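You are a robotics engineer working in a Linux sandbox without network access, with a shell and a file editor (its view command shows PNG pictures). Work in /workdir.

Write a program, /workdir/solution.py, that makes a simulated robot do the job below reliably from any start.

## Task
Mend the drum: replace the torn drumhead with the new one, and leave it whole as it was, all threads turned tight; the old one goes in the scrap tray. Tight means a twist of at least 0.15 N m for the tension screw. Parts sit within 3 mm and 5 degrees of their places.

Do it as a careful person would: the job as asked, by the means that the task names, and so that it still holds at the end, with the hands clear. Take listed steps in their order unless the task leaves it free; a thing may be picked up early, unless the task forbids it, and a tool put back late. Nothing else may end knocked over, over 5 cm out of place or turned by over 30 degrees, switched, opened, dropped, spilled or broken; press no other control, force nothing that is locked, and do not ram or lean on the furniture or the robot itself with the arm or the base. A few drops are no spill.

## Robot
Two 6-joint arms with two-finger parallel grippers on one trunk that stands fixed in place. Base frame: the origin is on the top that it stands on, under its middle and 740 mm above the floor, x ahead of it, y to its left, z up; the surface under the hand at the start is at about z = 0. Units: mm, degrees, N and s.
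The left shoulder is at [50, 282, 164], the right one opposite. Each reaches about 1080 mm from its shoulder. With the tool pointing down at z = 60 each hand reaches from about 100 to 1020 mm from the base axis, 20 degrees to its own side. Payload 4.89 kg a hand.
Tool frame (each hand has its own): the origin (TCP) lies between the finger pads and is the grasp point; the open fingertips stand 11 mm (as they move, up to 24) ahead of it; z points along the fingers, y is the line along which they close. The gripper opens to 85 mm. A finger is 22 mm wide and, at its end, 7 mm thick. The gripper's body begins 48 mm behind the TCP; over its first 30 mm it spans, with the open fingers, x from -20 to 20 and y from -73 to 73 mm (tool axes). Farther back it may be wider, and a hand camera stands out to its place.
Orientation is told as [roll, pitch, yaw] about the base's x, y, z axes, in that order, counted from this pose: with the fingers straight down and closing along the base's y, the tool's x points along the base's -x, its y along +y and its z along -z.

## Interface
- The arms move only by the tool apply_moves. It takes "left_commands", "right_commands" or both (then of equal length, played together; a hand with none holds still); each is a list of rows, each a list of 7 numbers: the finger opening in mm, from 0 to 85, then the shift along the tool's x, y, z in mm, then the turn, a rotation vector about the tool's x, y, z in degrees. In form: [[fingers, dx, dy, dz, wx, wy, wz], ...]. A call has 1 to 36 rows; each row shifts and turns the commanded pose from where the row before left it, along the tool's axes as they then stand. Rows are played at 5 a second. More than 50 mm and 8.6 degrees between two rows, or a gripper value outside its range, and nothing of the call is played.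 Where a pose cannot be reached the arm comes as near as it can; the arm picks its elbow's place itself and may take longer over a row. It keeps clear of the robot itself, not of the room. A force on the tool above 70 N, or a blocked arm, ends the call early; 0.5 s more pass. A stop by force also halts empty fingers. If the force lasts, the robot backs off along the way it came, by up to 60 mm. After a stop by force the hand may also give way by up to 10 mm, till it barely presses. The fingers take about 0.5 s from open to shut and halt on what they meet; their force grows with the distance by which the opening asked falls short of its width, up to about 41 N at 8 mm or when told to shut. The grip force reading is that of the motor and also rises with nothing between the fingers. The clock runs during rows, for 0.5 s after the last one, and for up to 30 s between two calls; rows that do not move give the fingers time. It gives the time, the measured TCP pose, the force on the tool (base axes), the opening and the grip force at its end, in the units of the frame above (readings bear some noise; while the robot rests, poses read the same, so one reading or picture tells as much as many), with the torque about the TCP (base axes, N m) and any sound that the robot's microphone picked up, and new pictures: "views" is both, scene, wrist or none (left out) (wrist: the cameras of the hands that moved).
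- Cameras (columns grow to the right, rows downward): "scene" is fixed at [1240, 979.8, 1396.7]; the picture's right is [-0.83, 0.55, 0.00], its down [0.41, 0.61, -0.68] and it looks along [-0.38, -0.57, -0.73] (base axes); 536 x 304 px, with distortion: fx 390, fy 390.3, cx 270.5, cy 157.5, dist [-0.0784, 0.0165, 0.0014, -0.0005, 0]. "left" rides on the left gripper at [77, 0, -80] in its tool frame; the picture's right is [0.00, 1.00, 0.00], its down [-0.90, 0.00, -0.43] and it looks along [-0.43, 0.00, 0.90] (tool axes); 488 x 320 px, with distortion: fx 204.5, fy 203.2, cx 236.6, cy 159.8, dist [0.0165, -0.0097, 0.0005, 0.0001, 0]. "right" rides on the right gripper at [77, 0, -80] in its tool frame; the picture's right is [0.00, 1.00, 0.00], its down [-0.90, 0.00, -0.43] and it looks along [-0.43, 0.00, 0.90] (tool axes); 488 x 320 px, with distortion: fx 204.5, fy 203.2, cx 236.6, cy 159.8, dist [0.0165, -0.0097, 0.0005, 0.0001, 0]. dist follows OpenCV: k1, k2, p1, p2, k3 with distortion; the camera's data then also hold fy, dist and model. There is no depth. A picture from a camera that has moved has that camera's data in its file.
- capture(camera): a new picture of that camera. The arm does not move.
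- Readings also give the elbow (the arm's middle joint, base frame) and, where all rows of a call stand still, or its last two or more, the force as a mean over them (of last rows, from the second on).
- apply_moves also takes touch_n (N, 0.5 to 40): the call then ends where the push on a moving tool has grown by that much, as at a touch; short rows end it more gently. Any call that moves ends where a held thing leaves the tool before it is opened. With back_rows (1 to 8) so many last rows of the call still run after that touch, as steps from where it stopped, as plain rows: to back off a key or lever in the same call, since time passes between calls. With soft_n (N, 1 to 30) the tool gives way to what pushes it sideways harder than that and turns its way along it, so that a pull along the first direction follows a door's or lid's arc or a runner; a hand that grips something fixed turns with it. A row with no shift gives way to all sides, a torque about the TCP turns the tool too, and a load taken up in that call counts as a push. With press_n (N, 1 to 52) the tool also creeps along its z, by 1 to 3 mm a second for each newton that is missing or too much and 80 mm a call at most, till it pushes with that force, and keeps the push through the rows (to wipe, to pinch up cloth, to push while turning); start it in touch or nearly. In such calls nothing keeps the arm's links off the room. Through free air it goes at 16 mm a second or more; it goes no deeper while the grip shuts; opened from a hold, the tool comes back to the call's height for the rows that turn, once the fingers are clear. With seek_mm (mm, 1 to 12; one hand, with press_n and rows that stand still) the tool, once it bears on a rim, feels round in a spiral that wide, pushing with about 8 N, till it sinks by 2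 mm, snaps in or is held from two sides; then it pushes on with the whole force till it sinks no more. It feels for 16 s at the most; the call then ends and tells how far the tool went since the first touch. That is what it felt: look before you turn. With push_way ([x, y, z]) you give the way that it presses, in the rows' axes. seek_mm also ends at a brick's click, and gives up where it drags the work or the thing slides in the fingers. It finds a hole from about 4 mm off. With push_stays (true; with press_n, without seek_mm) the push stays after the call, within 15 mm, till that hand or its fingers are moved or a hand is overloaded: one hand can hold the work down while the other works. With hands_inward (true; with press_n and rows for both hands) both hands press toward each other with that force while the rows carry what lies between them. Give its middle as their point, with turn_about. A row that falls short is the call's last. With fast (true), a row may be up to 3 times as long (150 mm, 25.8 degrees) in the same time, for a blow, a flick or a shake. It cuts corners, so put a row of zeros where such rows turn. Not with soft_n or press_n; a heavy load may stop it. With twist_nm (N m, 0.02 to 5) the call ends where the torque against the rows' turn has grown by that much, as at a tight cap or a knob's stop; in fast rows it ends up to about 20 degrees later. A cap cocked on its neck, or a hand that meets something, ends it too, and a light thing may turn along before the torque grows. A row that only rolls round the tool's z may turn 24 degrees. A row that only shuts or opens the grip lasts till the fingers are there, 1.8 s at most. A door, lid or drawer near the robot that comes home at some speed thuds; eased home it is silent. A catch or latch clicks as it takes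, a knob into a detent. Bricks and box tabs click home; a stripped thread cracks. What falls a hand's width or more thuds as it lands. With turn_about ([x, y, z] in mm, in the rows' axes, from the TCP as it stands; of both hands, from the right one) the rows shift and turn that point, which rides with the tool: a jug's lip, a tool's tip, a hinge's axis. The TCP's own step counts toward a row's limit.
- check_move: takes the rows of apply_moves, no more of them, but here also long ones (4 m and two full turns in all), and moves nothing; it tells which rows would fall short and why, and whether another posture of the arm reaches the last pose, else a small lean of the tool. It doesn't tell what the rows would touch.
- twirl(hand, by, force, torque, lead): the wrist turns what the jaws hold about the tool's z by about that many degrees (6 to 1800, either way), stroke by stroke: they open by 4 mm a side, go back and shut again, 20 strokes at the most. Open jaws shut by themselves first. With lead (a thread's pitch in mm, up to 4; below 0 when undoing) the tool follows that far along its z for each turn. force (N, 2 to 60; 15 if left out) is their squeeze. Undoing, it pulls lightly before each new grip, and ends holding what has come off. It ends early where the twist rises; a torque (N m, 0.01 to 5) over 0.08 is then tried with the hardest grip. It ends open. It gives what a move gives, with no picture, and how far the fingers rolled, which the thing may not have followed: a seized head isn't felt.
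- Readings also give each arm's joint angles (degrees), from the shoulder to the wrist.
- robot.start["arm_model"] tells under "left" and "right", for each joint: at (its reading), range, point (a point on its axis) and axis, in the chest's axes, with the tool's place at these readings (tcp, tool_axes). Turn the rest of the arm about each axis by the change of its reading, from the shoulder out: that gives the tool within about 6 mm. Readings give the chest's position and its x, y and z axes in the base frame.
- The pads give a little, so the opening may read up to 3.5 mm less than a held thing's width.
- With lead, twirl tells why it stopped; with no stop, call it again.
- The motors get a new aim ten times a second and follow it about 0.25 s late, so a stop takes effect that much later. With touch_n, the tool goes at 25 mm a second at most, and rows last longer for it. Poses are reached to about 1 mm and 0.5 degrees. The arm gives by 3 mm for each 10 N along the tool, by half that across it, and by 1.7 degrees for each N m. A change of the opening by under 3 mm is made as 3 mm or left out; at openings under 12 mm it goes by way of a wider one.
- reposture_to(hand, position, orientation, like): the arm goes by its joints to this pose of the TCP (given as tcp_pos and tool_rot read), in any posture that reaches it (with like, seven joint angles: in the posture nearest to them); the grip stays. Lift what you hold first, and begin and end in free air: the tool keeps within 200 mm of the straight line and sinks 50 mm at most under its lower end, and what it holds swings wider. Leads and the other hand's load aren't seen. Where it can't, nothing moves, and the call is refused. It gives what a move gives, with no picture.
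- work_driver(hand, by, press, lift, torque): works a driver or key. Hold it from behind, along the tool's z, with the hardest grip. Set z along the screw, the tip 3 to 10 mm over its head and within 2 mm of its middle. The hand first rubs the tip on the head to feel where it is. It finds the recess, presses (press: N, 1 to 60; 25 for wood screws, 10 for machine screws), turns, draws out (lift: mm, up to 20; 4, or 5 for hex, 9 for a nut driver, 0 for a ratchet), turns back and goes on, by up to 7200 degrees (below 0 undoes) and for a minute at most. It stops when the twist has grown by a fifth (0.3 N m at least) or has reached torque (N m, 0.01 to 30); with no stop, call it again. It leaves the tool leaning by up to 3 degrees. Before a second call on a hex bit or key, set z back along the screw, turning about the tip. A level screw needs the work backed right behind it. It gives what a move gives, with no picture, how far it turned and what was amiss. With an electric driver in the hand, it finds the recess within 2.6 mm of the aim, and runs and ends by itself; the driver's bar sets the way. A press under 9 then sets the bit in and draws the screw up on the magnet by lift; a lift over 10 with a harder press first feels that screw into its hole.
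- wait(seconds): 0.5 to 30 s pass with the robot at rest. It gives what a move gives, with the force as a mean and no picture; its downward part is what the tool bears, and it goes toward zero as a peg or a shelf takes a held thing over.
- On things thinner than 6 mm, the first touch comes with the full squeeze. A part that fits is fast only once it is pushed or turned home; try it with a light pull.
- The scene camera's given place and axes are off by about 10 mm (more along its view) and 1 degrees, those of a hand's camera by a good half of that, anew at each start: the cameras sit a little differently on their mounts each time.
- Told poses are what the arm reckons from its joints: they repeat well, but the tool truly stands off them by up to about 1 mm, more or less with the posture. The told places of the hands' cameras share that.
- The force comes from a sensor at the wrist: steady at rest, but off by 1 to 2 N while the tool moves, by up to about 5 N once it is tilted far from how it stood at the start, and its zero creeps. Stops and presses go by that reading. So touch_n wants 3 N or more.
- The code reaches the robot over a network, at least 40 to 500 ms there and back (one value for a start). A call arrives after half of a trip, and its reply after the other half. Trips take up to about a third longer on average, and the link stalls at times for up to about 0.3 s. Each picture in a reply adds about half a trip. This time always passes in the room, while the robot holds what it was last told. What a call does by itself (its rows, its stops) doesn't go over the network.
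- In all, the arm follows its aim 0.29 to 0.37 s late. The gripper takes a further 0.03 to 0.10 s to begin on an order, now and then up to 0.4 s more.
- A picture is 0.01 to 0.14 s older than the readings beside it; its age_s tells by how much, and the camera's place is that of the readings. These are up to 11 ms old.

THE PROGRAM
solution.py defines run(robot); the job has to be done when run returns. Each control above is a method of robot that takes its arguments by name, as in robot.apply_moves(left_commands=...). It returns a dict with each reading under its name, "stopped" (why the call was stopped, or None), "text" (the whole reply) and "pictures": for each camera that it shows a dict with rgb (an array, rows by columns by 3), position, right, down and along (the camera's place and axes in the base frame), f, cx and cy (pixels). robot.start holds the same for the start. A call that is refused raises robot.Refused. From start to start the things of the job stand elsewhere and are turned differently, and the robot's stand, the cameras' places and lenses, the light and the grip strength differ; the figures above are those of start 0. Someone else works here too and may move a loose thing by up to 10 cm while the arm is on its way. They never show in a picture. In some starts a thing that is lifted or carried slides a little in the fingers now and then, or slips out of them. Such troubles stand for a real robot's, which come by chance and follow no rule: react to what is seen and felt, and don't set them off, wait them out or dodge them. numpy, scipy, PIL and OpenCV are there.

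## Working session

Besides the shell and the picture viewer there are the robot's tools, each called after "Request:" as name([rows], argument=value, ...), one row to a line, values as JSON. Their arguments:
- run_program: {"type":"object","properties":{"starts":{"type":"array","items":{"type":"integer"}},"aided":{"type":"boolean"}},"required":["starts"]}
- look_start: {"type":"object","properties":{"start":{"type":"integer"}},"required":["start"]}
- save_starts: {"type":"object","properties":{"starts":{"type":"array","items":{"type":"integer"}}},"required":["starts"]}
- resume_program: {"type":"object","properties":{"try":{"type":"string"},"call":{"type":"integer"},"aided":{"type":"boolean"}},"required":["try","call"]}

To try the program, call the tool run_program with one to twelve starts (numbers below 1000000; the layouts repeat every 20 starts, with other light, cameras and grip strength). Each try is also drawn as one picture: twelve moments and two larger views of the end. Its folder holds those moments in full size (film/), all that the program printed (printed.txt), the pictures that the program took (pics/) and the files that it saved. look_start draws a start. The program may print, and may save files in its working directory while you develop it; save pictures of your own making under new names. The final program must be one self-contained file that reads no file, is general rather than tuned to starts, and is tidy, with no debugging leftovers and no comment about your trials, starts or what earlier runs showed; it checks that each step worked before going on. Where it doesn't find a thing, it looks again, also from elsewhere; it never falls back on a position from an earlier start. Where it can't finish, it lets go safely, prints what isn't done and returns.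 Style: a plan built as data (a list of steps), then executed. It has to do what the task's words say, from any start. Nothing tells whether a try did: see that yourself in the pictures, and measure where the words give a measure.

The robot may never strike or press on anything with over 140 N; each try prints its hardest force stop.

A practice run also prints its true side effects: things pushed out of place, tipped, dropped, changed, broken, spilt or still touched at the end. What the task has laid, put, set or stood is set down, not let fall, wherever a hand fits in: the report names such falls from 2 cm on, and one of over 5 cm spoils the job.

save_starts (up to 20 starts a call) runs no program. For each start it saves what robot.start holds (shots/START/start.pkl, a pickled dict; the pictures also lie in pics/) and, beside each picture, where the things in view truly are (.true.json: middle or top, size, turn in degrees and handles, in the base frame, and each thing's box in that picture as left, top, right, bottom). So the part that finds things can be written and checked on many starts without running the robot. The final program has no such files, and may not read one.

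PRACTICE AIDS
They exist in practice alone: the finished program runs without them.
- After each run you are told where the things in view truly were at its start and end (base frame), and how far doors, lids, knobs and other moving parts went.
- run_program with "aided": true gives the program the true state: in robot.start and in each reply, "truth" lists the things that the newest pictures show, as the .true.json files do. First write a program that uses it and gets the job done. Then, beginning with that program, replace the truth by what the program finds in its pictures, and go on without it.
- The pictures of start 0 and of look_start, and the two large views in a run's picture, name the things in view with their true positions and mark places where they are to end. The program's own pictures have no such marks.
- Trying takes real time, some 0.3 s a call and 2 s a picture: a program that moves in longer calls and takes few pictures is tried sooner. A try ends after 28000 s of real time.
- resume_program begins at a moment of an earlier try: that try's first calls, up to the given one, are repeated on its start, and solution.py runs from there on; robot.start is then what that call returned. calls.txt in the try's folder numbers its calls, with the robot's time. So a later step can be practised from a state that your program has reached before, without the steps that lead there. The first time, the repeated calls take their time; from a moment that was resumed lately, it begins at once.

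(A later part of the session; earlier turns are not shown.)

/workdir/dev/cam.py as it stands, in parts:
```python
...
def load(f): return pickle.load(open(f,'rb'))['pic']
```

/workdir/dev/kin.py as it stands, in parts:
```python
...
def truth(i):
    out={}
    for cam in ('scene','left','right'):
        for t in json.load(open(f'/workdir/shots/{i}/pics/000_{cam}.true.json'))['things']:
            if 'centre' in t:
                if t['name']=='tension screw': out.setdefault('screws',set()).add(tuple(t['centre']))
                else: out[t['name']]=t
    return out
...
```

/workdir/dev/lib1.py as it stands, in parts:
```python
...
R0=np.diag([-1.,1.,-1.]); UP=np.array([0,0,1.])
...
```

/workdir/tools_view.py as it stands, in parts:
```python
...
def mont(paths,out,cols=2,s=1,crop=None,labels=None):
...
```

```bash
cd /workdir; ls; ls dev runs v; cat tools_view.py; cat dev/lib1.py; cat dev/cam.py; cat dev/kin.py
```

```text
dev
pics
runs
shots
solution.py
start0
tools_view.py
v
dev:
cam.py
e1.py
e2.py
e3.py
e4.py
e5.py
e6.py
e7.py
e8.py
e9.py
kin.py
lib0.py
lib1.py

runs:
002_start1
003_start0
004_start0
005_start0
006_start0
007_start0
007_start8
008_start0
008_start7
009_start0
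010_start1
010_start10
010_start11
010_start13
010_start17
010_start18
010_start19
010_start3
010_start5
010_start6
010_start8
010_start9

v:
a.png
b.png
c.png
o0.png
o10.png
o2.png
import sys, json, pickle, numpy as np, cv2
def up(path, out, s=3, crop=None):
    im=cv2.imread(path)
    if crop: im=im[crop[1]:crop[3],crop[0]:crop[2]]
    cv2.imwrite(out, cv2.resize(im,None,fx=s,fy=s,interpolation=cv2.INTER_CUBIC))
def mont(paths,out,cols=2,s=1,crop=None,labels=None):
    ims=[]
    for i,p in enumerate(paths):
        im=cv2.imread(p) if isinstance(p,str) else p
        if crop: im=im[crop[1]:crop[3],crop[0]:crop[2]]
        im=cv2.resize(im,None,fx=s,fy=s,interpolation=cv2.INTER_CUBIC)
        lab = labels[i] if labels else (p[-30:] if isinstance(p,str) else str(i))
        cv2.putText(im,lab,(3,12),cv2.FONT_HERSHEY_SIMPLEX,0.4,(0,255,0),1)
        ims.append(im)
    h=max(i.shape[0] for i in ims); w=max(i.shape[1] for i in ims)
    rows=(len(ims)+cols-1)//cols
    M=np.zeros((rows*h,cols*w,3),np.uint8)
    for k,im in enumerate(ims):
        M[k//cols*h:k//cols*h+im.shape[0],k%cols*w:k%cols*w+im.shape[1]]=im
    cv2.imwrite(out,M)
import numpy as np, cv2, pickle, time
from scipy.spatial.transform import Rotation as Rot
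R0=np.diag([-1.,1.,-1.]); UP=np.array([0,0,1.])
def rpy(r=0,p=0,y=0): return Rot.from_euler('xyz',[r,p,y],degrees=True).as_matrix()@R0
def Rz(a): return Rot.from_euler('z',a,degrees=True).as_matrix()
def dirv(a): return np.array([np.cos(np.radians(a)),np.sin(np.radians(a)),0])
def wrap(a,m=360): return (a+m/2)%m-m/2
def at(p,z): return np.array([p[0],p[1],z],float)
class Hand:
    def __init__(s,rig,name):
        s.rig=rig; s.name=name; s.sg=1 if name=='right' else -1
        s.sync(); s.grip=min(85,rig.last[name+'_opening'])
        if rig.last[name+'_grasp_force']>5: s.grip=0
    def read(s,k): return s.rig.last[s.name+'_'+k]
    @property
    def pos(s): return np.array(s.read('tcp_pos'),float)
    @property
    def rot(s): return rpy(*s.read('tool_rot'))
    @property
    def force(s): return np.array(s.rig.last.get(s.name+'_mean force',s.read('contact_force')),float)
    @property
    def q6(s): return s.read('joint angles')[6]
    @property
    def yaw(s):
        q=s.read('joint angles'); y=s.sg*(q[0]-q[6]); return y+wrap(s.read('tool_rot')[2]-y)
    def mid_yaw(s,p):
        d=np.array(p[:2])-[60,-420*s.sg]
        return np.degrees(np.arctan2(d[1],d[0])-s.sg*np.arcsin(134/np.linalg.norm(d)))
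    def fit_yaw(s,p,yaw): m=s.mid_yaw(p); return m+wrap(yaw-m)
    def sync(s): s.p=s.pos; s.R=s.rot; s.y=s.yaw
    def advance(s,rows):
        for r in rows:
            s.p=s.p+s.R@np.array(r[1:4]); s.R=s.R@Rot.from_rotvec(r[4:7],degrees=True).as_matrix(); s.grip=r[0]; s.y-=r[6]
        e=Rot.from_matrix(s.R@R0).as_euler('xyz',degrees=True); s.y+=wrap(e[2]-s.y)
    def rows(s,way,grip=None,step=45,astep=8.2):
        # way: list of (p,yaw[,roll,pitch])
        grip=s.grip if grip is None else grip
        out=[]; p,R=s.p,s.R; e=np.array([*Rot.from_matrix(R@R0).as_euler('xyz',degrees=True)[:2],s.y])
        for w in way:
            p1=np.array(w[0],float); e1=np.array([*(w[2] if len(w)>2 else (0,0)),e[2] if w[1] is None else w[1]],float)
            n=int(max(1,np.ceil(np.linalg.norm(p1-p)/step),np.ceil(np.linalg.norm(e1-e)/astep)))
            p0=p
            for i in range(1,n+1):
                pn=p0+(p1-p0)*i/n; Rn=rpy(*(e+(e1-e)*i/n))
                out.append([grip,*(R.T@(pn-p)),*Rot.from_matrix(R.T@Rn).as_rotvec(degrees=True)]); p,R=pn,Rn
            e=e1
        return out
    def roll_rows(s,by,grip=None,per=23):
        n=int(max(1,np.ceil(abs(by)/per))); return [[s.grip if grip is None else grip,0,0,0,0,0,-by/n]]*n
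    def play(s,rows,**k): return s.rig.play({s:rows},**k)
    def go(s,p,yaw=None,tilt=(0,0),grip=None,step=45,**k): return s.play(s.rows([(p,yaw,tilt)],grip,step),**k)
    def roll(s,yaw,**k): return s.play(s.roll_rows(yaw-s.y),**k)
    def fingers(s,g,n=1): return s.play([[g,0,0,0,0,0,0]]*n)
    def show(s,tag=''):
        L=s.rig.last; h=s.name
        print(f"#{s.rig.n} {tag} t={L['time_s']} {h[0]}",L[h+'_tcp_pos'],L[h+'_tool_rot'],'err',np.round(s.pos-s.p,1).tolist(),'F',np.round(s.force,1).tolist(),'T',L[h+'_torque'],'o',L[h+'_opening'],L[h+'_grasp_force'],*extra(L))
def extra(L): return [l.replace('the force on the tool changed by as much as was asked','TOUCH').split('; the commanded')[0][:160] for l in L['text'].split('\n') if not l.startswith(('left_','right_','chest','time')) and 'joints allow' not in l]
class Rig:
    def __init__(s,robot):
        s.r=robot; s.last=robot.start; s.n=0; s.L=Hand(s,'left'); s.R=Hand(s,'right'); s.T={}; s.note(robot.start)
    def note(s,r):
        new={}
        for t in r.get('truth') or []:
            if 'centre' in t: new.setdefault(t['name'],[]).append(t)
        s.T.update(new)
    def play(s,plan,**k):
        n=max(len(r) for r in plan.values())
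        plan={h:[[float(x) for x in r] for r in rows+[[rows[-1][0],0,0,0,0,0,0]]*(n-len(rows))] for h,rows in plan.items()}
        for i in range(0,n,36):
            s.last=s.r.apply_moves(**{h.name+'_commands':rows[i:i+36] for h,rows in plan.items()},**k); s.n+=1
            cut=bool(s.last['stopped']) or 'out of reach' in s.last['text'] or 'measured one' in s.last['text']
            for h,rows in plan.items():
                h.advance(rows[i:i+36])
                if cut: h.sync()
                h.show()
            if cut: return False
        return True
    def snap(s,cam,name,show=None):
        cam=getattr(cam,'name',cam)
        r=s.r.capture(camera=cam); s.n+=1; s.note(r)
        pic=r['pictures'][cam]
        pickle.dump(dict(pic=pic,truth=r.get('truth'),read={k:v for k,v in s.last.items() if k not in('pictures',)}),open(name+'.pkl','wb'))
        cv2.imwrite(name+'.png',pic['rgb'][...,::-1])
        if show: print(name,[(t['name'],t['centre'],t['yaw'],t['tilt']) for t in r['truth'] if 'centre' in t and any(w in t['name'] for w in show)])
        return r
CAMP=np.array([77.,0,-80]); CAMD=np.array([-0.431,0,0.902])
def look_pose(target,dist,yaw,tilt):
    R=rpy(0,-(tilt-25.5),yaw)
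    return np.array(target)-dist*(R@CAMD)-R@CAMP,yaw,(0,-(tilt-25.5))
import numpy as np, cv2, pickle
def K(p): return np.array([[p['f'],0,p['cx']],[0,p.get('fy',p['f']),p['cy']],[0,0,1.]])
def Rm(p): return np.array([p['right'],p['down'],p['along']])
def proj(p,X):
    X=np.atleast_2d(np.array(X,float)); Y=(X-p['position'])@Rm(p).T
    return cv2.projectPoints(Y,np.zeros(3),np.zeros(3),K(p),np.array(p['dist'],float))[0][:,0]
def back(p,uv,z):
    n=cv2.undistortPoints(np.array(uv,float).reshape(-1,1,2),K(p),np.array(p['dist'],float))[:,0]
    d=np.c_[n,np.ones(len(n))]@Rm(p)
    return p['position']+d*((z-p['position'][2])/d[:,2])[:,None]
def ortho(p,c,z,half,res):
    g=np.arange(-half,half,res); X,Y=np.meshgrid(g,g,indexing='ij')
    uv=proj(p,np.c_[c[0]+X.ravel(),c[1]+Y.ravel(),np.full(X.size,z)]).reshape(len(g),len(g),2).astype(np.float32)
    return cv2.remap(p['rgb'][...,::-1].copy(),uv[...,0],uv[...,1],cv2.INTER_CUBIC)
def load(f): return pickle.load(open(f,'rb'))['pic']
import numpy as np, json, pickle
def truth(i):
    out={}
    for cam in ('scene','left','right'):
        for t in json.load(open(f'/workdir/shots/{i}/pics/000_{cam}.true.json'))['things']:
            if 'centre' in t:
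                if t['name']=='tension screw': out.setdefault('screws',set()).add(tuple(t['centre']))
                else: out[t['name']]=t
    return out
def arm(h,p,tz=(0,0,-1)):
    # tool-down posture; returns capsules
    sg=1 if h=='right' else -1
    b=np.array([60,-420*sg,164.])
    d=np.array(p[:2])-b[:2]; r=np.linalg.norm(d)
    az=np.arctan2(d[1],d[0])-sg*np.arcsin(134/r)
    u=np.array([np.cos(az),np.sin(az),0]); n=sg*np.array([-np.sin(az),np.cos(az),0]); z=np.array([0,0,1.])
    s=np.sqrt(r*r-134**2)-100; hz=p[2]+242-164; L=np.hypot(s,hz)
    if L>815: return None
    el=np.arctan2(hz,s)+np.arccos((425**2+L*L-392**2)/(2*425*L))
    e=b+425*(np.cos(el)*u+np.sin(el)*z); w=b+s*u+hz*z
    caps=[(b+138*n,b+138*n+(e-b)*400/425,50),(e+27*n,e+147*n,55),(e+7*n,w+7*n,38),(w-13*n,w+127*n,40),(w+124*n+0*u,w+134*n+110*u,40),(w+134*n+100*u+20*z,np.array(p)+90*z,42)]
    return caps,np.degrees(az),np.degrees(el),L
def leaf_pts(c,yaw=90):
    a=np.radians(yaw-90); u=np.array([np.cos(a),np.sin(a),0]); v=np.array([-np.sin(a),np.cos(a),0])
    return np.array([np.array([c[0],c[1],0])+u*(96-150*t)+v*w+[0,0,265*t] for t in np.linspace(0,1,20) for w in np.linspace(-210,210,43)])
def dist(caps,P):
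    o=[]
    for a,b,r in caps:
        t=np.clip((P-a)@(b-a)/((b-a)@(b-a)),0,1); o.append(np.linalg.norm(P-a-t[:,None]*(b-a),axis=1).min()-r)
    return np.array(o)
if __name__=='__main__':
  for i in range(20):
    T=truth(i)
    ly=T['drum leaflet']['centre'][1] if 'drum leaflet' in T else None
    P=leaf_pts([200,ly if ly is not None else T['scrap tray']['centre'][1]-355])
    def cl(h,p):
        a=arm(h,p)
        if a is None: return 'XXXX'
        d=dist(a[0],P); return f'{d.min():4.0f}'
    st=T['screw stand']; a=np.radians(st['yaw']-90); u=np.array([np.cos(a),np.sin(a),0])
    c=np.array(st['centre']); c[2]=88
    tr=np.array(T['scrap tray']['centre']); tr[2]=28; ty=T['scrap tray']['yaw']
    dg=lambda a:np.array([np.cos(np.radians(a)),np.sin(np.radians(a)),0])
    nh=np.array(T['new drumhead']['centre']); nh[2]=48
    dr=np.array(T['small drum']['centre']); dr[2]=100
    print(i,ly,'R stand',[cl('right',c+k*u) for k in(-75,75)],'L screws',[cl('left',[s[0],s[1],140]) for s in T['screws']],'R tray',[cl('right',tr-94*dg(a)) for a in(ty-45,90,ty+45)],'L new',[cl('left',nh+90*dg(a)) for a in(50,90,130)],'L drum',cl('left',dr+90*dg(T['small drum']['yaw'])))
```

```bash
cd /workdir; cat dev/e9.py; ls runs/010_start1; cat shots/0/pics/*scene.true.json | head -c 5000
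```

```text
def run(robot):
    g=Rig(robot); L,R=g.L,g.R
    c=np.array(g.T['small drum'][0]['centre']); nh=np.array(g.T['new drumhead'][0]['centre']); st=np.array(g.T['screw stand'][0]['centre']); tr=np.array(g.T['scrap tray'][0]['centre'])
    g.play({L:L.rows([([440,200,420],0)],85),R:R.rows([([440,-230,420],0)],85)})
    g.snap(L,'sl'); g.snap(R,'sr'); g.snap('scene','sc')
    for h,park in((R,[450,-300,330]),(L,[450,300,330])):
        if h is R: L.go([450,300,330],0)
        m=h.mid_yaw(c); n=h.name[0]
        if h is L: c2=at(c,0)+np.array([-20,30,0])
        else: c2=c
        for i,(dy,off,z) in enumerate([(-135,0,270),(-45,40,215),(45,0,270),(135,-40,215)]):
            yaw=m+dy; p=at(c2,z)+off*dirv(yaw+90)
            h.roll(yaw); h.go(p); g.snap(h,f'c{n}{i}')
        h.go(at(h.p,280))
        if h is R:
            h.roll(-45); h.go([nh[0]+20,max(nh[1]+30,-310),230]); g.snap(h,'nr')
            h.roll(90); h.go(at(st,230)-[20,0,0]); g.snap(h,'str')
        else:
            h.roll(-90); h.go(at(st,200)); g.snap(h,'stl'); h.go(at(tr,230)); g.snap(h,'trl')
            h.go([420,180,380]); h.roll(125); g.snap(h,'leaf',['leaflet'])
        h.roll(0); h.go(park)
calls.txt
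cl0.pkl
cl0.png
cl1.pkl
cl1.png
cl2.pkl
cl2.png
cl3.pkl
cl3.png
cr0.pkl
cr0.png
cr1.pkl
cr1.png
cr2.pkl
cr2.png
cr3.pkl
cr3.png
film
film.png
leaf.pkl
leaf.png
nr.pkl
nr.png
pics
printed.txt
sc.pkl
sc.png
sl.pkl
sl.png
solution.py
sr.pkl
sr.png
stl.pkl
stl.png
str.pkl
str.png
trl.pkl
trl.png
{"time_s": 0.0, "things": [{"name": "small drum", "centre": [576.0, -76.0, 50.0], "size": [160.0, 160.0, 100.0], "yaw": 91.0, "tilt": 0, "foot_top_z": [0.0, 100.0], "box": [242, 156, 286, 182]}, {"name": "new drumhead", "centre": [446.0, -312.0, 40.0], "size": [170.0, 170.0, 19.0], "yaw": 84.0, "tilt": 0, "foot_top_z": [31.0, 50.0], "box": [244, 114, 276, 138]}, {"name": "drum hoop", "centre": [576.0, -76.0, 102.0], "size": [168.0, 168.0, 20.0], "yaw": 91.0, "tilt": 0, "foot_top_z": [92.0, 113.0], "box": [241, 140, 286, 172]}, {"name": "tension screw", "centre": [506.0, -9.0, 94.0], "size": [25.0, 25.0, 67.0], "yaw": 91.0, "tilt": 0, "foot_top_z": [60.0, 127.0], "box": [282, 151, 287, 162]}, {"name": "tension screw", "centre": [509.0, -145.0, 94.0], "size": [25.0, 25.0, 67.0], "yaw": 91.0, "tilt": 0, "foot_top_z": [60.0, 127.0], "box": [264, 134, 270, 140]}, {"name": "tension screw", "centre": [645.0, -142.0, 94.0], "size": [25.0, 25.0, 67.0], "yaw": 91.0, "tilt": 0, "foot_top_z": [60.0, 127.0], "box": [240, 146, 245, 157]}, {"name": "tension screw", "centre": [642.0, -6.0, 94.0], "size": [25.0, 25.0, 67.0], "yaw": 91.0, "tilt": 0, "foot_top_z": [60.0, 127.0], "box": [257, 164, 263, 175]}, {"name": "torn drumhead", "centre": [576.0, -76.0, 92.0], "size": [170.0, 170.0, 19.0], "yaw": 91.0, "tilt": 0, "foot_top_z": [83.0, 102.0], "box": [246, 143, 281, 170]}, {"name": "scrap tray", "top": [468.0, 286.0, 5.0], "size": [196.0, 196.0], "yaw": 83.0}, {"name": "scrap tray", "centre": [468.0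, 286.0, 14.0], "size": [205.0, 205.0, 28.0], "yaw": 83.0, "tilt": 0, "foot_top_z": [0.0, 28.0], "box": [298, 181, 363, 235]}, {"name": "screw stand", "centre": [466.0, 64.0, 23.0], "size": [50.0, 190.0, 45.0], "yaw": 81.0, "tilt": 0, "foot_top_z": [0.0, 45.0], "box": [280, 164, 320, 187]}, {"name": "drumhead stand", "centre": [446.0, -312.0, 24.0], "size": [180.0, 180.0, 48.0], "yaw": 84.0, "tilt": 0, "foot_top_z": [0.0, 48.0], "box": [238, 124, 283, 145]}]}
```

```bash
cd /workdir; python -c "
from tools_view import *
d='runs/010_start5/'
mont([d+n+'.png' for n in ['sl','sr','sc','cr0','cr1','cl2','nr','str','stl','trl','leaf','cl3']],'v/a.png',cols=3,s=1.0,labels=['sl','sr','sc','cr0','cr1','cl2','nr','str','stl','trl','leaf','cl3'])
"
```

```text
(no output)
```

View /workdir/v/a.png

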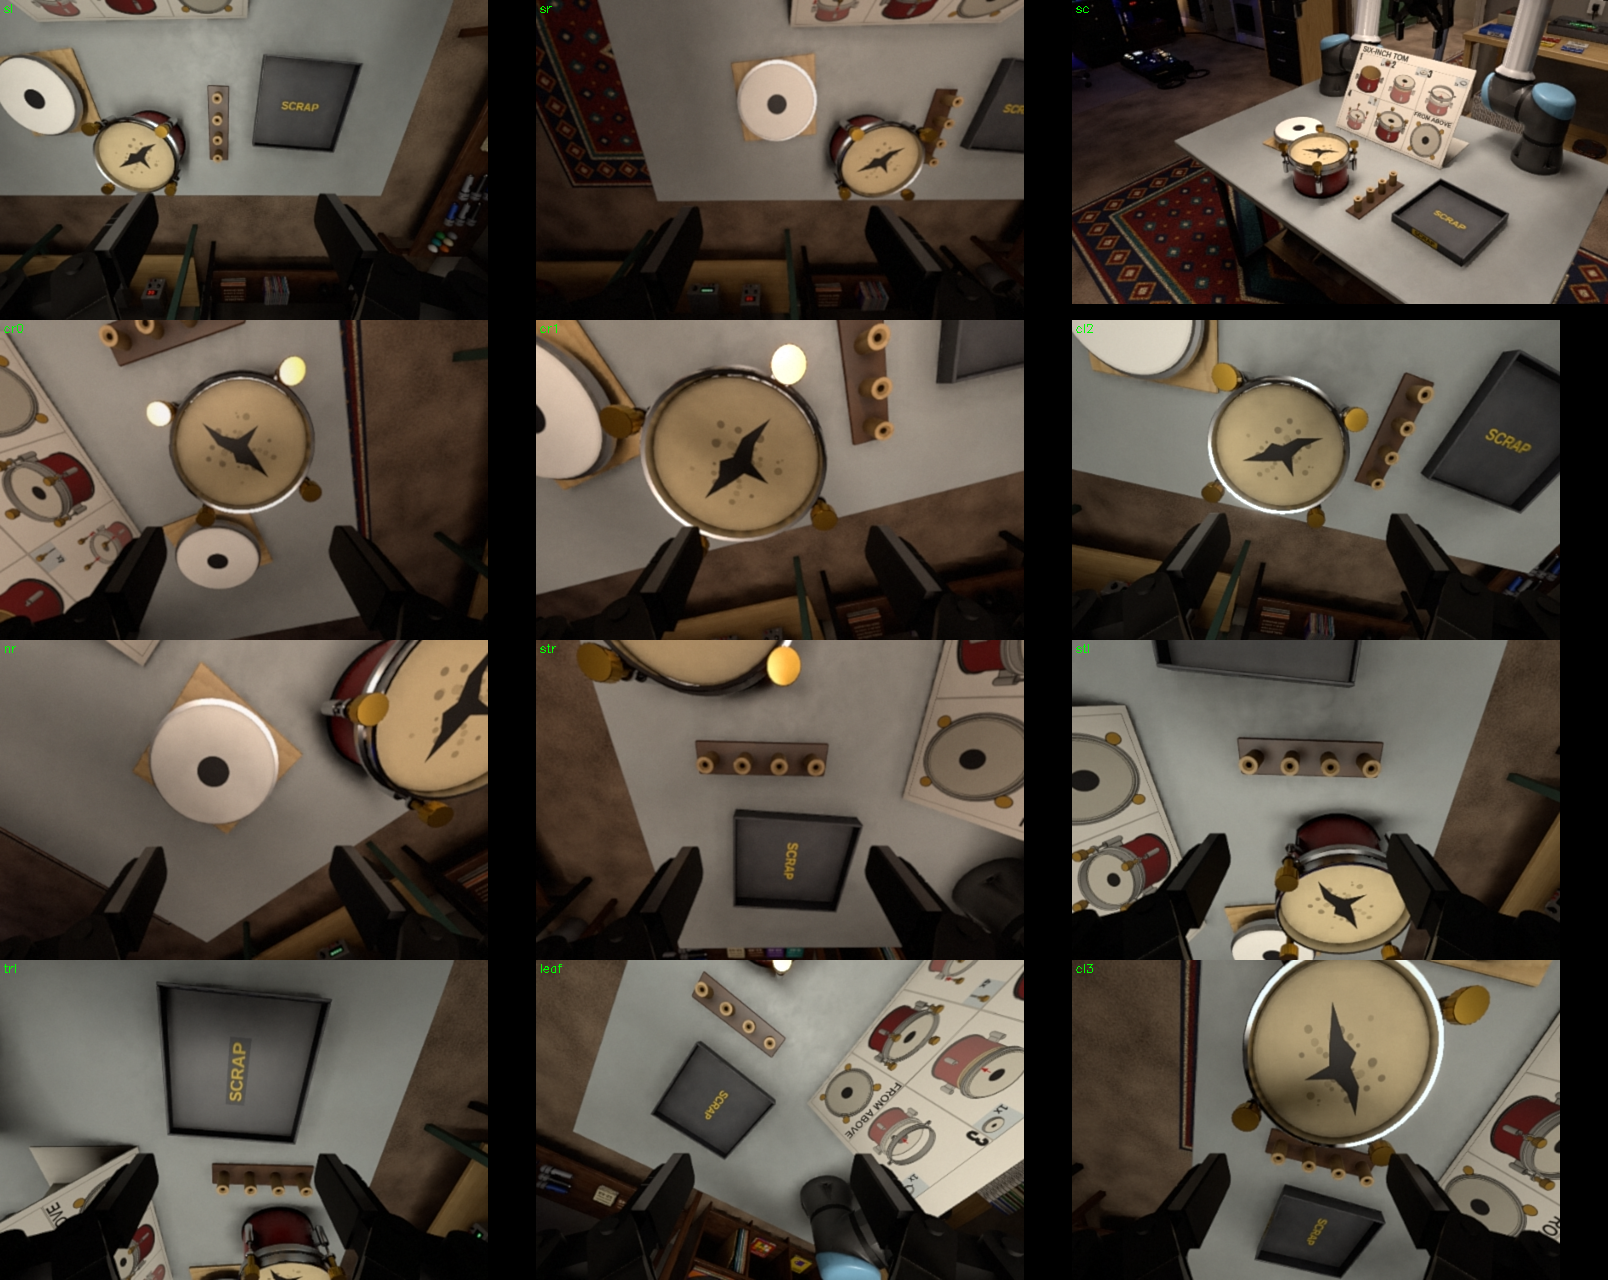

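```bash
cd /workdir; python -c "
import pickle,json
s=pickle.load(open('shots/0/start.pkl','rb'))
print(s.keys())
for h in ('left','right'):
    m=s['arm_model'][h]
    print(h); 
    for k,v in m.items():
        if isinstance(v,list) and isinstance(v[0],dict):
            for j in v: print('  ',j)
        else: print(k,v)
for i in range(20):
    s=pickle.load(open(f'shots/{i}/start.pkl','rb'))
    print(i,s['chest position'],s['chest axes'][0],s['left_tcp_pos'],s['right_tcp_pos'],s['arm_model']['right']['joints'][0]['point'] if 'joints' in s['arm_model']['right'] else '')
"; cat dev/e8.py; tail -5 runs/009_start0/calls.txt
```

```text
dict_keys(['stopped', 'text', 'time_s', 'left_tcp_pos', 'left_tool_rot', 'left_contact_force', 'left_torque', 'left_opening', 'left_grasp_force', 'left_joint angles', 'left_elbow', 'right_tcp_pos', 'right_tool_rot', 'right_contact_force', 'right_torque', 'right_opening', 'right_grasp_force', 'right_joint angles', 'right_elbow', 'chest position', 'chest axes', 'pictures', 'arm_model'])
left
at [4.13, 1.48, 0.0, 97.15, 98.72, 89.98, 4.07]
range [[-170.0, 170.0], [-95.0, 112.0], [0.0, 0.0], [2.0, 164.0], [-66.0, 273.0], [-170.0, 170.0], [-175.0, 175.0]]
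point [[60.0, 420.0, 0.0], [50.1, 282.4, 0.0], [50.1, 282.4, 0.0], [70.4, 412.2, 424.9], [457.0, 384.3, 366.1], [447.8, 257.6, 366.1], [547.7, 250.4, 266.2]]
axis [[0.0, 0.0, -1.0], [0.072, 0.9974, 0.0], [0.0, 0.0, 0.0], [0.072, 0.9974, 0.0], [-0.072, -0.9974, 0.0], [0.9974, -0.072, 0.0015], [-0.0015, 0.0005, 1.0]]
slides [False, False, False, False, False, False, False]
tcp [547.9, 250.3, 124.2]
tool_axes [[-1.0, 0.001, -0.0015], [0.001, 1.0, -0.0005], [0.0015, -0.0005, -1.0]]
right
at [-0.42, 4.0, 0.0, 80.95, 84.96, 90.03, -0.34]
range [[-170.0, 170.0], [-95.0, 112.0], [0.0, 0.0], [2.0, 164.0], [-66.0, 273.0], [-170.0, 170.0], [-175.0, 175.0]]
point [[60.0, -420.0, 0.0], [61.0, -282.0, 0.0], [61.0, -282.0, 0.0], [89.7, -413.2, 424.0], [480.2, -416.1, 458.5], [481.1, -289.1, 458.5], [581.1, -289.9, 358.5]]
axis [[0.0, 0.0, 1.0], [0.0074, 1.0, 0.0], [0.0, 0.0, 0.0], [0.0074, 1.0, 0.0], [-0.0074, -1.0, 0.0], [-1.0, 0.0074, -0.0002], [0.0002, -0.0006, -1.0]]
slides [False, False, False, False, False, False, False]
tcp [581.2, -290.0, 216.5]
tool_axes [[-1.0, 0.0013, -0.0002], [0.0013, 1.0, -0.0006], [0.0002, -0.0006, -1.0]]
0 [-0.2, -0.1, 164.1] [1.0, -0.0004, 0.0] [548.0, 250.1, 288.3] [581.1, -290.2, 380.4] 
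1 [-0.1, 0.0, 164.2] [1.0, 0.0, 0.0] [594.0, 147.3, 322.1] [471.6, -305.0, 381.0] 
2 [-0.0, -0.1, 164.1] [1.0, -0.0004, 0.0] [457.5, 125.3, 384.9] [473.5, -301.2, 336.4] 
3 [0.1, 0.0, 164.0] [1.0, -0.0004, 0.0] [512.4, 229.2, 364.3] [537.8, -159.8, 359.4] 
4 [0.1, 0.1, 164.1] [1.0, -0.0004, 0.0] [530.6, 182.5, 380.3] [495.7, -261.6, 279.4] 
5 [-0.2, -0.0, 163.9] [1.0, 0.0, 0.0] [500.8, 253.7, 373.2] [541.1, -148.2, 331.2] 
6 [-0.2, -0.1, 163.9] [1.0, 0.0, 0.0] [538.1, 158.2, 372.8] [470.6, -305.2, 359.6] 
7 [-0.1, -0.0, 164.0] [1.0, 0.0, 0.0] [637.6, 209.8, 282.2] [382.3, -282.2, 286.9] 
8 [0.1, 0.1, 163.9] [1.0, -0.0004, 0.0] [468.7, 80.8, 379.6] [484.7, -282.0, 310.5] 
9 [-0.0, -0.2, 164.0] [1.0, -0.0004, 0.0] [487.9, 276.8, 356.8] [541.6, -145.6, 292.8] 
10 [-0.2, -0.1, 164.1] [1.0, 0.0, 0.0] [642.8, 291.0, 313.6] [536.3, -165.0, 351.6] 
11 [0.0, -0.0, 164.2] [1.0, -0.0004, 0.0] [591.7, 278.1, 374.6] [650.7, -273.4, 298.0] 
12 [-0.0, 0.1, 163.9] [1.0, -0.0004, 0.0] [544.0, 137.9, 300.5] [504.9, -244.4, 282.1] 
13 [-0.0, -0.0, 164.1] [1.0, -0.0004, 0.0] [568.3, 216.8, 303.2] [594.0, -313.1, 282.9] 
14 [0.0, 0.1, 164.0] [1.0, -0.0004, 0.0] [512.2, 228.0, 361.2] [511.4, -230.5, 366.2] 
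15 [0.1, -0.2, 163.9] [1.0, -0.0004, 0.0] [465.5, 91.9, 378.5] [528.6, -332.3, 350.1] 
16 [-0.1, -0.1, 164.0] [1.0, -0.0004, 0.0] [526.6, 192.0, 309.3] [487.7, -278.0, 290.9] 
17 [-0.1, 0.2, 164.1] [1.0, -0.0004, 0.0] [538.4, 158.6, 306.3] [550.1, -250.4, 365.6] 
18 [0.1, 0.0, 164.1] [1.0, 0.0, 0.0] [557.9, 58.4, 341.2] [351.2, -319.2, 325.9] 
19 [-0.0, -0.1, 163.8] [1.0, -0.0004, 0.0] [519.7, 211.1, 368.8] [570.8, -280.0, 311.9] 
def run(robot):
    g=Rig(robot); h=g.R
    h.go(h.p+[0,0,1.5],0.7)
    h.fingers(0,3); h.play([[0,0,0,0,0,0,0]]*3)
    p=h.p.copy()
    for i,dz in enumerate((3,8,15,40)):
        h.go(p+[0,0,dz],step=3); h.play([[0,0,0,0,0,0,0]]*3); g.snap('left',f'w{i}',['hoop','torn','small'])
    g.snap(h,'h1')
    h.go(p+[0,0,80]); h.go([630,-320,206]); g.snap('scene','s1',['hoop']); h.go([630,-320,60]); g.snap(h,'h2',['hoop'])
152 375.2 s apply_moves
153 376.8 s apply_moves
154 376.9 s capture
155 378.4 s apply_moves
156 378.6 s capture
```

```bash
cd /workdir; cat > dev/kin2.py <<'EOF'
import numpy as np, json, pickle
from scipy.spatial.transform import Rotation as Rot
from kin import truth
UP=np.array([0,0,1.]); R0=np.diag([-1.,1.,-1.])
def dirv(a): return np.array([np.cos(np.radians(a)),np.sin(np.radians(a)),0])
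def rot(axis,a): return Rot.from_rotvec(np.array(axis,float)*a,degrees=True).as_matrix()
def down(yaw): return rot(UP,yaw)@R0
def limbs(side,p,R):
    """capsules (a,b,r) of an arm; side +1 right, -1 left"""
    base=np.array([60,-420*side,164.]); tz=R[:,2]; wc=p-242*tz
    d=wc-base; r=np.hypot(*d[:2])
    if r<180: return None
    az=np.degrees(np.arctan2(d[1],d[0])-side*np.arcsin(134/r))
    u=dirv(az); n=side*dirv(az+90)
    a5=side*np.cross(tz,n); a5/=np.linalg.norm(a5)
    w=wc-100*a5-134*n-base; L=np.linalg.norm(w)
    if L>805: return None
    el=np.arctan2(w[2],w@u)+np.arccos((425**2+L*L-392**2)/(2*425*L))
    k=np.cos(el)*u+np.sin(el)*UP; e=base+425*k; w=base+w
    caps=[(base+38*n,base+140*n,60),(base+138*n,base+138*n+400*k,53),(e+27*n,e+147*n,55),(e+7*n,w+7*n,40),(w-13*n,w+127*n,42),
          (wc-110*a5,wc+10*a5,42),(wc-20*tz,p-90*tz,45),(p+R@[30,0,-85],p+R@[77,0,-85],25),(p+R@[0,-30,-65],p+R@[0,30,-65],22)]
    return caps,az,L
def pts(caps,step=20):
    P=[];r=[]
    for a,b,q in caps:
        n=int(np.linalg.norm(b-a)/step)+2; P.append(a+np.linspace(0,1,n)[:,None]*(b-a)); r+= [q]*n
    return np.vstack(P),np.array(r)
def plate_dist(P,o,e1,e2,h1,h2):
    d=P-o; a=np.clip(d@e1,-h1,h1); b=np.clip(d@e2,-h2,h2)
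    return np.linalg.norm(d-a[:,None]*e1-b[:,None]*e2,axis=1)
def leaf_dist(P,c,yaw=90):
    u=dirv(yaw-90); v=dirv(yaw); c=np.array([c[0],c[1],0]); out=[]
    for x0,hw in((96,210),(-96,170)):
        a=c+x0*u; b=c-45*u+265*UP; L=np.linalg.norm(b-a)
        out.append(plate_dist(P,(a+b)/2,v,(b-a)/L,hw,L/2))
    return np.min(out,axis=0)
def drum_dist(P,c,rad=109,top=127):
    return np.hypot(np.maximum(np.linalg.norm(P[:,:2]-c[:2],axis=1)-rad,0),np.maximum(P[:,2]-top,0))
LY={0:-75,1:-77,2:-75,3:-60,4:-86,5:8,6:-60,7:-111,8:-152,9:-29,10:-25,11:-60,12:-98,13:-75,14:-88,15:-75,16:-82,17:-88,18:-43,19:-65}
def pair(c,z,phi,tl,tr,ll=0,lr=0):
    d=dirv(phi); t=dirv(phi+90); out=[]
    for side,sgn,tilt,lean,yaw in((-1,1,tl,ll,phi+180),(1,-1,tr,lr,phi)):
        R=rot(d,tilt)@rot(t,sgn*lean)@down(yaw)
        tip=np.array([c[0],c[1],z])+sgn*d*(96 if tilt else 90)
        out.append((side,tip-R[:,2]*(12 if tilt else 5),R))
    return out
def clear(poses,leaf,drum=None):
    A=[limbs(*q) for q in poses]
    if any(a is None for a in A): return None
    S=[pts(a[0]) for a in A]
    o=[(leaf_dist(P,*leaf)-r).min() for P,r in S]
    o.append((np.linalg.norm(S[0][0][:,None]-S[1][0][None],axis=2)-S[0][1][:,None]-S[1][1][None]).min())
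    if drum is not None: o.append(min((drum_dist(P,drum,102,100)-r).min() for P,r in S))
    return np.array(o)
if __name__=='__main__':
  for i in range(20):
    T=truth(i); leaf=([200,LY[i]],90)
    nh=np.array(T['new drumhead']['centre']); dr=np.array(T['small drum']['centre'])
    res=[]
    for phi in range(60,181,10):
        for tr in(0,10,20,30,40):
            o=clear(pair(nh,35,phi,0,tr),leaf,dr); o2=clear(pair(dr,87,phi,0,tr),leaf)
            if o is not None and o2 is not None: res.append((min(o.min(),o2.min()),phi,tr,o.round(),o2.round()))
    res.sort(key=lambda r:-r[0]); r0=[r for r in res if r[2]==0]
    print(i,nh[:2],dr[:2],'best',res[0][1:],'| vertical',r0[0][1:])
EOF
cd dev; python kin2.py
```

```text
0 [ 446. -312.] [576. -76.] best (170, 20, array([21., 15., 12., 77.]), array([122.,   3.,   9.])) | vertical (140, 0, array([ 53.,  -4.,   6., 113.]), array([121.,  15.,  55.]))
1 [ 410. -320.] [ 614. -225.] best (120, 0, array([61., -8., 34., 83.]), array([69., -9., 63.])) | vertical (120, 0, array([61., -8., 34., 83.]), array([69., -9., 63.]))
2 [ 412. -318.] [ 589. -124.] best (130, 10, array([ 41.,   2.,  13., 113.]), array([107.,   2.,  51.])) | vertical (140, 0, array([ 23.,  -1.,   3., 122.]), array([109.,   6.,  46.]))
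3 [ 429. -341.] [468. -37.] best (170, 20, array([ 27.,  15.,  11., 143.]), array([65., 43., 15.])) | vertical (60, 0, array([45.,  0., 90., 43.]), array([114.,  83.,  85.]))
4 [ 428. -323.] [604. -97.] best (140, 10, array([ 37.,   1.,   1., 142.]), array([116.,  -3.,  38.])) | vertical (140, 0, array([ 37.,  -8.,   3., 144.]), array([116.,   4.,  51.]))
5 [ 444. -227.] [557. -11.] best (120, 0, array([88., 54., 61., 57.]), array([74., 53., 85.])) | vertical (120, 0, array([88., 54., 61., 57.]), array([74., 53., 85.]))
6 [ 433. -343.] [504. -89.] best (170, 20, array([31., 14., 11., 94.]), array([97., 31., 11.])) | vertical (60, 0, array([43., -1., 90.,  1.]), array([97., 65., 86.]))
7 [ 427. -371.] [ 619. -139.] best (180, 10, array([32.,  2., -8., 88.]), array([111.,  -6.,  -8.])) | vertical (180, 0, array([ 32., -12., -13., 102.]), array([111.,  -7., -17.]))
8 [ 409. -390.] [ 585. -147.] best (160, 20, array([ -5.,  -2.,  12., 108.]), array([160.,  -3.,  11.])) | vertical (180, 0, array([  5., -19., -15., 106.]), array([151.,   4., -17.]))
9 [ 445. -214.] [574.  29.] best (100, 0, array([92., 36., 85., 54.]), array([80., 40., 89.])) | vertical (100, 0, array([92., 36., 85., 54.]), array([80., 40., 89.]))
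10 [ 403. -285.] [581. -44.] best (80, 0, array([80., 31., 87., 45.]), array([63., 47., 89.])) | vertical (80, 0, array([80., 31., 87., 45.]), array([63., 47., 89.]))
11 [ 433. -312.] [540. -55.] best (170, 20, array([12., 19., 12., 95.]), array([128.,  16.,  11.])) | vertical (80, 0, array([72.,  3., 87.,  6.]), array([100.,  51.,  89.]))
12 [ 445. -325.] [470. -98.] best (170, 20, array([20., 13., 13., 79.]), array([67., 42., 12.])) | vertical (150, 0, array([38., -9., -9., 55.]), array([84., 44., 37.]))
13 [ 416. -329.] [ 592. -119.] best (140, 10, array([ 27.,   1.,   0., 126.]), array([109.,  -0.,  35.])) | vertical (140, 0, array([ 27.,  -4.,   1., 136.]), array([109.,   6.,  47.]))
14 [ 410. -338.] [537. -86.] best (150, 20, array([  7.,   8.,   8., 125.]), array([143.,  13.,  26.])) | vertical (150, 0, array([  7., -10., -13., 138.]), array([143.,  24.,  36.]))
15 [ 442. -311.] [ 498. -110.] best (160, 30, array([24., 12., 34., 47.]), array([98., 22., 36.])) | vertical (140, 0, array([50., -3.,  6., 36.]), array([124.,  35.,  52.]))
16 [ 446. -343.] [514. -63.] best (170, 20, array([ 26.,   9.,  11., 119.]), array([105.,  26.,  12.])) | vertical (140, 0, array([ 53., -12.,  -0., 107.]), array([138.,  35.,  59.]))
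17 [ 435. -340.] [506. -72.] best (170, 20, array([ 13.,  13.,  12., 107.]), array([98., 29., 12.])) | vertical (150, 0, array([ 29.,  -9., -12., 114.]), array([116.,  35.,  40.]))
18 [ 407. -337.] [ 619. -222.] best (70, 0, array([62.,  8., 88., 35.]), array([16., 14., 90.])) | vertical (70, 0, array([62.,  8., 88., 35.]), array([16., 14., 90.]))
19 [ 422. -317.] [ 608. -102.] best (140, 0, array([ 32.,  -0.,   4., 144.]), array([99.,  2., 50.])) | vertical (140, 0, array([ 32.,  -0.,   4., 144.]), array([99.,  2., 50.]))
```

```bash
cd /workdir/dev; grep -h -A0 -o '"name": "drum leaflet"[^}]*' ../shots/*/pics/*.true.json | head -5; cat > s1.py <<'EOF'
from kin2 import *
import itertools
def one(side,c,z,phi,tilt,lean):
    return pair(c,z,phi,tilt,tilt,lean,lean)[0 if side<0 else 1]
PH=list(range(50,201,10)); OPT=[(t,l) for t in(-20,-10,0,10,20,30) for l in(-10,0,10,20)]
for i in range(20):
    T=truth(i); leaf=([200,LY[i]],90)
    nh=np.array(T['new drumhead']['centre']); dr=np.array(T['small drum']['centre'])
    M=[]
    for c,z,dm in((nh,35,dr),(dr,87,None)):
        S=np.full((len(PH),len(OPT),len(OPT)),-99.)
        for a,phi in enumerate(PH):
            A={}
            for side in(-1,1):
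                for k,(t,l) in enumerate(OPT):
                    q=limbs(*one(side,c,z,phi,t,l))
                    if q is None: continue
                    P,r=pts(q[0],30); s=(leaf_dist(P,*leaf)-r).min()
                    if dm is not None: s=min(s,(drum_dist(P,dm,102,100)-r).min())
                    if s>0: 
                        P,r=pts(q[0][3:],30); A[side,k]=(s,P,r)
            for (s1,k1),(c1,P1,r1) in A.items():
                if s1>0: continue
                for (s2,k2),(c2,P2,r2) in A.items():
                    if s2<0: continue
                    S[a,k1,k2]=min(c1,c2,(np.linalg.norm(P1[:,None]-P2[None],axis=2)-r1[:,None]-r2[None]).min())
        M.append(S)
    B=np.minimum(M[0].max(0),M[1].max(0))
    k1,k2=np.unravel_index(B.argmax(),B.shape)
    nt=[k for k,o in enumerate(OPT) if o[0]==0]
    B2=B[np.ix_(nt,nt)]; j1,j2=np.unravel_index(B2.argmax(),B2.shape); j1=nt[j1]; j2=nt[j2]
    B3=B[nt]; m1,m2=np.unravel_index(B3.argmax(),B3.shape); m1=nt[m1]
    f=lambda a,b:f"{B[a,b]:.0f} L{OPT[a]} R{OPT[b]} phi {PH[M[0][:,a,b].argmax()]},{PH[M[1][:,a,b].argmax()]}"
    print(i,f(k1,k2),'| leftlevel',f(m1,m2),'| lean only',f(j1,j2),flush=True)
EOF
python s1.py
```

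```text
"name": "drum leaflet", "centre": [200.0, -25.0, 133.0], "size": [420.0, 193.0, 265.0], "yaw": 90.0, "tilt": 0, "foot_top_z": [0.0, 265.0]
--
"name": "drum leaflet", "centre": [200.0, -25.0, 133.0], "size": [420.0, 193.0, 265.0], "yaw": 90.0, "tilt": 0, "foot_top_z": [0.0, 265.0]
--
"name": "drum leaflet", "centre": [200.0, -25.0, 133.0], "size": [420.0, 193.0, 265.0], "yaw": 90.0, "tilt": 0, "foot_top_z": [0.0, 265.0], "box": [160, 120, 239, 209]
0 24 L(20, 0) R(20, 10) phi 200,50 | leftlevel 18 L(0, 20) R(20, 10) phi 190,50 | lean only 11 L(0, 20) R(0, 10) phi 200,50
1 12 L(20, 20) R(20, -10) phi 130,200 | leftlevel 7 L(0, 10) R(10, -10) phi 130,50 | lean only 2 L(0, 10) R(0, -10) phi 140,50
2 21 L(10, 0) R(10, 10) phi 190,50 | leftlevel 16 L(0, 10) R(10, 10) phi 190,50 | lean only 16 L(0, 10) R(0, 0) phi 190,50
3 23 L(20, 0) R(30, 10) phi 190,50 | leftlevel 23 L(0, 20) R(30, 20) phi 200,50 | lean only 10 L(0, 20) R(0, 10) phi 200,50
4 24 L(20, 0) R(10, 10) phi 200,50 | leftlevel 17 L(0, 10) R(10, 10) phi 190,50 | lean only 13 L(0, 20) R(0, 10) phi 200,50
5 60 L(10, 10) R(0, -10) phi 130,110 | leftlevel 54 L(0, 10) R(-10, -10) phi 130,110 | lean only 54 L(0, 0) R(0, 0) phi 120,100
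6 22 L(20, 0) R(30, 10) phi 190,200 | leftlevel 21 L(0, 20) R(30, 20) phi 200,50 | lean only 9 L(0, 20) R(0, 10) phi 200,50
7 13 L(20, 0) R(10, 10) phi 200,50 | leftlevel 8 L(0, 20) R(10, 20) phi 200,50 | lean only 2 L(0, 20) R(0, 10) phi 200,50
8 10 L(20, 0) R(10, 10) phi 200,50 | leftlevel 4 L(0, 10) R(20, 10) phi 180,50 | lean only -99 L(0, -10) R(0, -10) phi 50,50
9 52 L(-20, 0) R(-10, -10) phi 90,70 | leftlevel 47 L(0, 0) R(-10, -10) phi 100,90 | lean only 45 L(0, 10) R(0, -10) phi 100,60
10 43 L(-20, 0) R(-10, -10) phi 70,70 | leftlevel 42 L(0, 0) R(-10, -10) phi 80,90 | lean only 42 L(0, 0) R(0, -10) phi 80,70
11 30 L(20, 0) R(20, 10) phi 200,50 | leftlevel 19 L(0, 10) R(10, 0) phi 180,50 | lean only 15 L(0, 20) R(0, 10) phi 200,50
12 25 L(20, 0) R(20, 10) phi 200,200 | leftlevel 18 L(0, 20) R(20, 10) phi 190,200 | lean only 9 L(0, 20) R(0, 10) phi 200,50
13 18 L(0, 10) R(10, 0) phi 180,50 | leftlevel 18 L(0, 10) R(10, 0) phi 180,50 | lean only 12 L(0, 10) R(0, 0) phi 190,50
14 20 L(20, 0) R(10, 10) phi 200,50 | leftlevel 16 L(0, 10) R(20, 10) phi 180,50 | lean only 8 L(0, -10) R(0, 20) phi 200,50
15 22 L(10, 10) R(10, 0) phi 190,50 | leftlevel 16 L(0, 10) R(30, -10) phi 150,160 | lean only 12 L(0, 20) R(0, 10) phi 200,50
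16 23 L(30, 0) R(30, 10) phi 200,50 | leftlevel 17 L(0, 20) R(30, 20) phi 200,50 | lean only 5 L(0, 20) R(0, 10) phi 200,50
17 22 L(20, 0) R(20, 10) phi 200,50 | leftlevel 17 L(0, 20) R(30, 20) phi 200,70 | lean only 8 L(0, 20) R(0, 10) phi 200,50
18 23 L(-20, 0) R(-20, -10) phi 60,60 | leftlevel 21 L(0, 0) R(-20, -10) phi 70,80 | lean only 18 L(0, 10) R(0, -10) phi 70,70
19 19 L(10, 0) R(10, 10) phi 190,50 | leftlevel 18 L(0, 10) R(10, 10) phi 190,50 | lean only 14 L(0, 10) R(0, 0) phi 190,50
```

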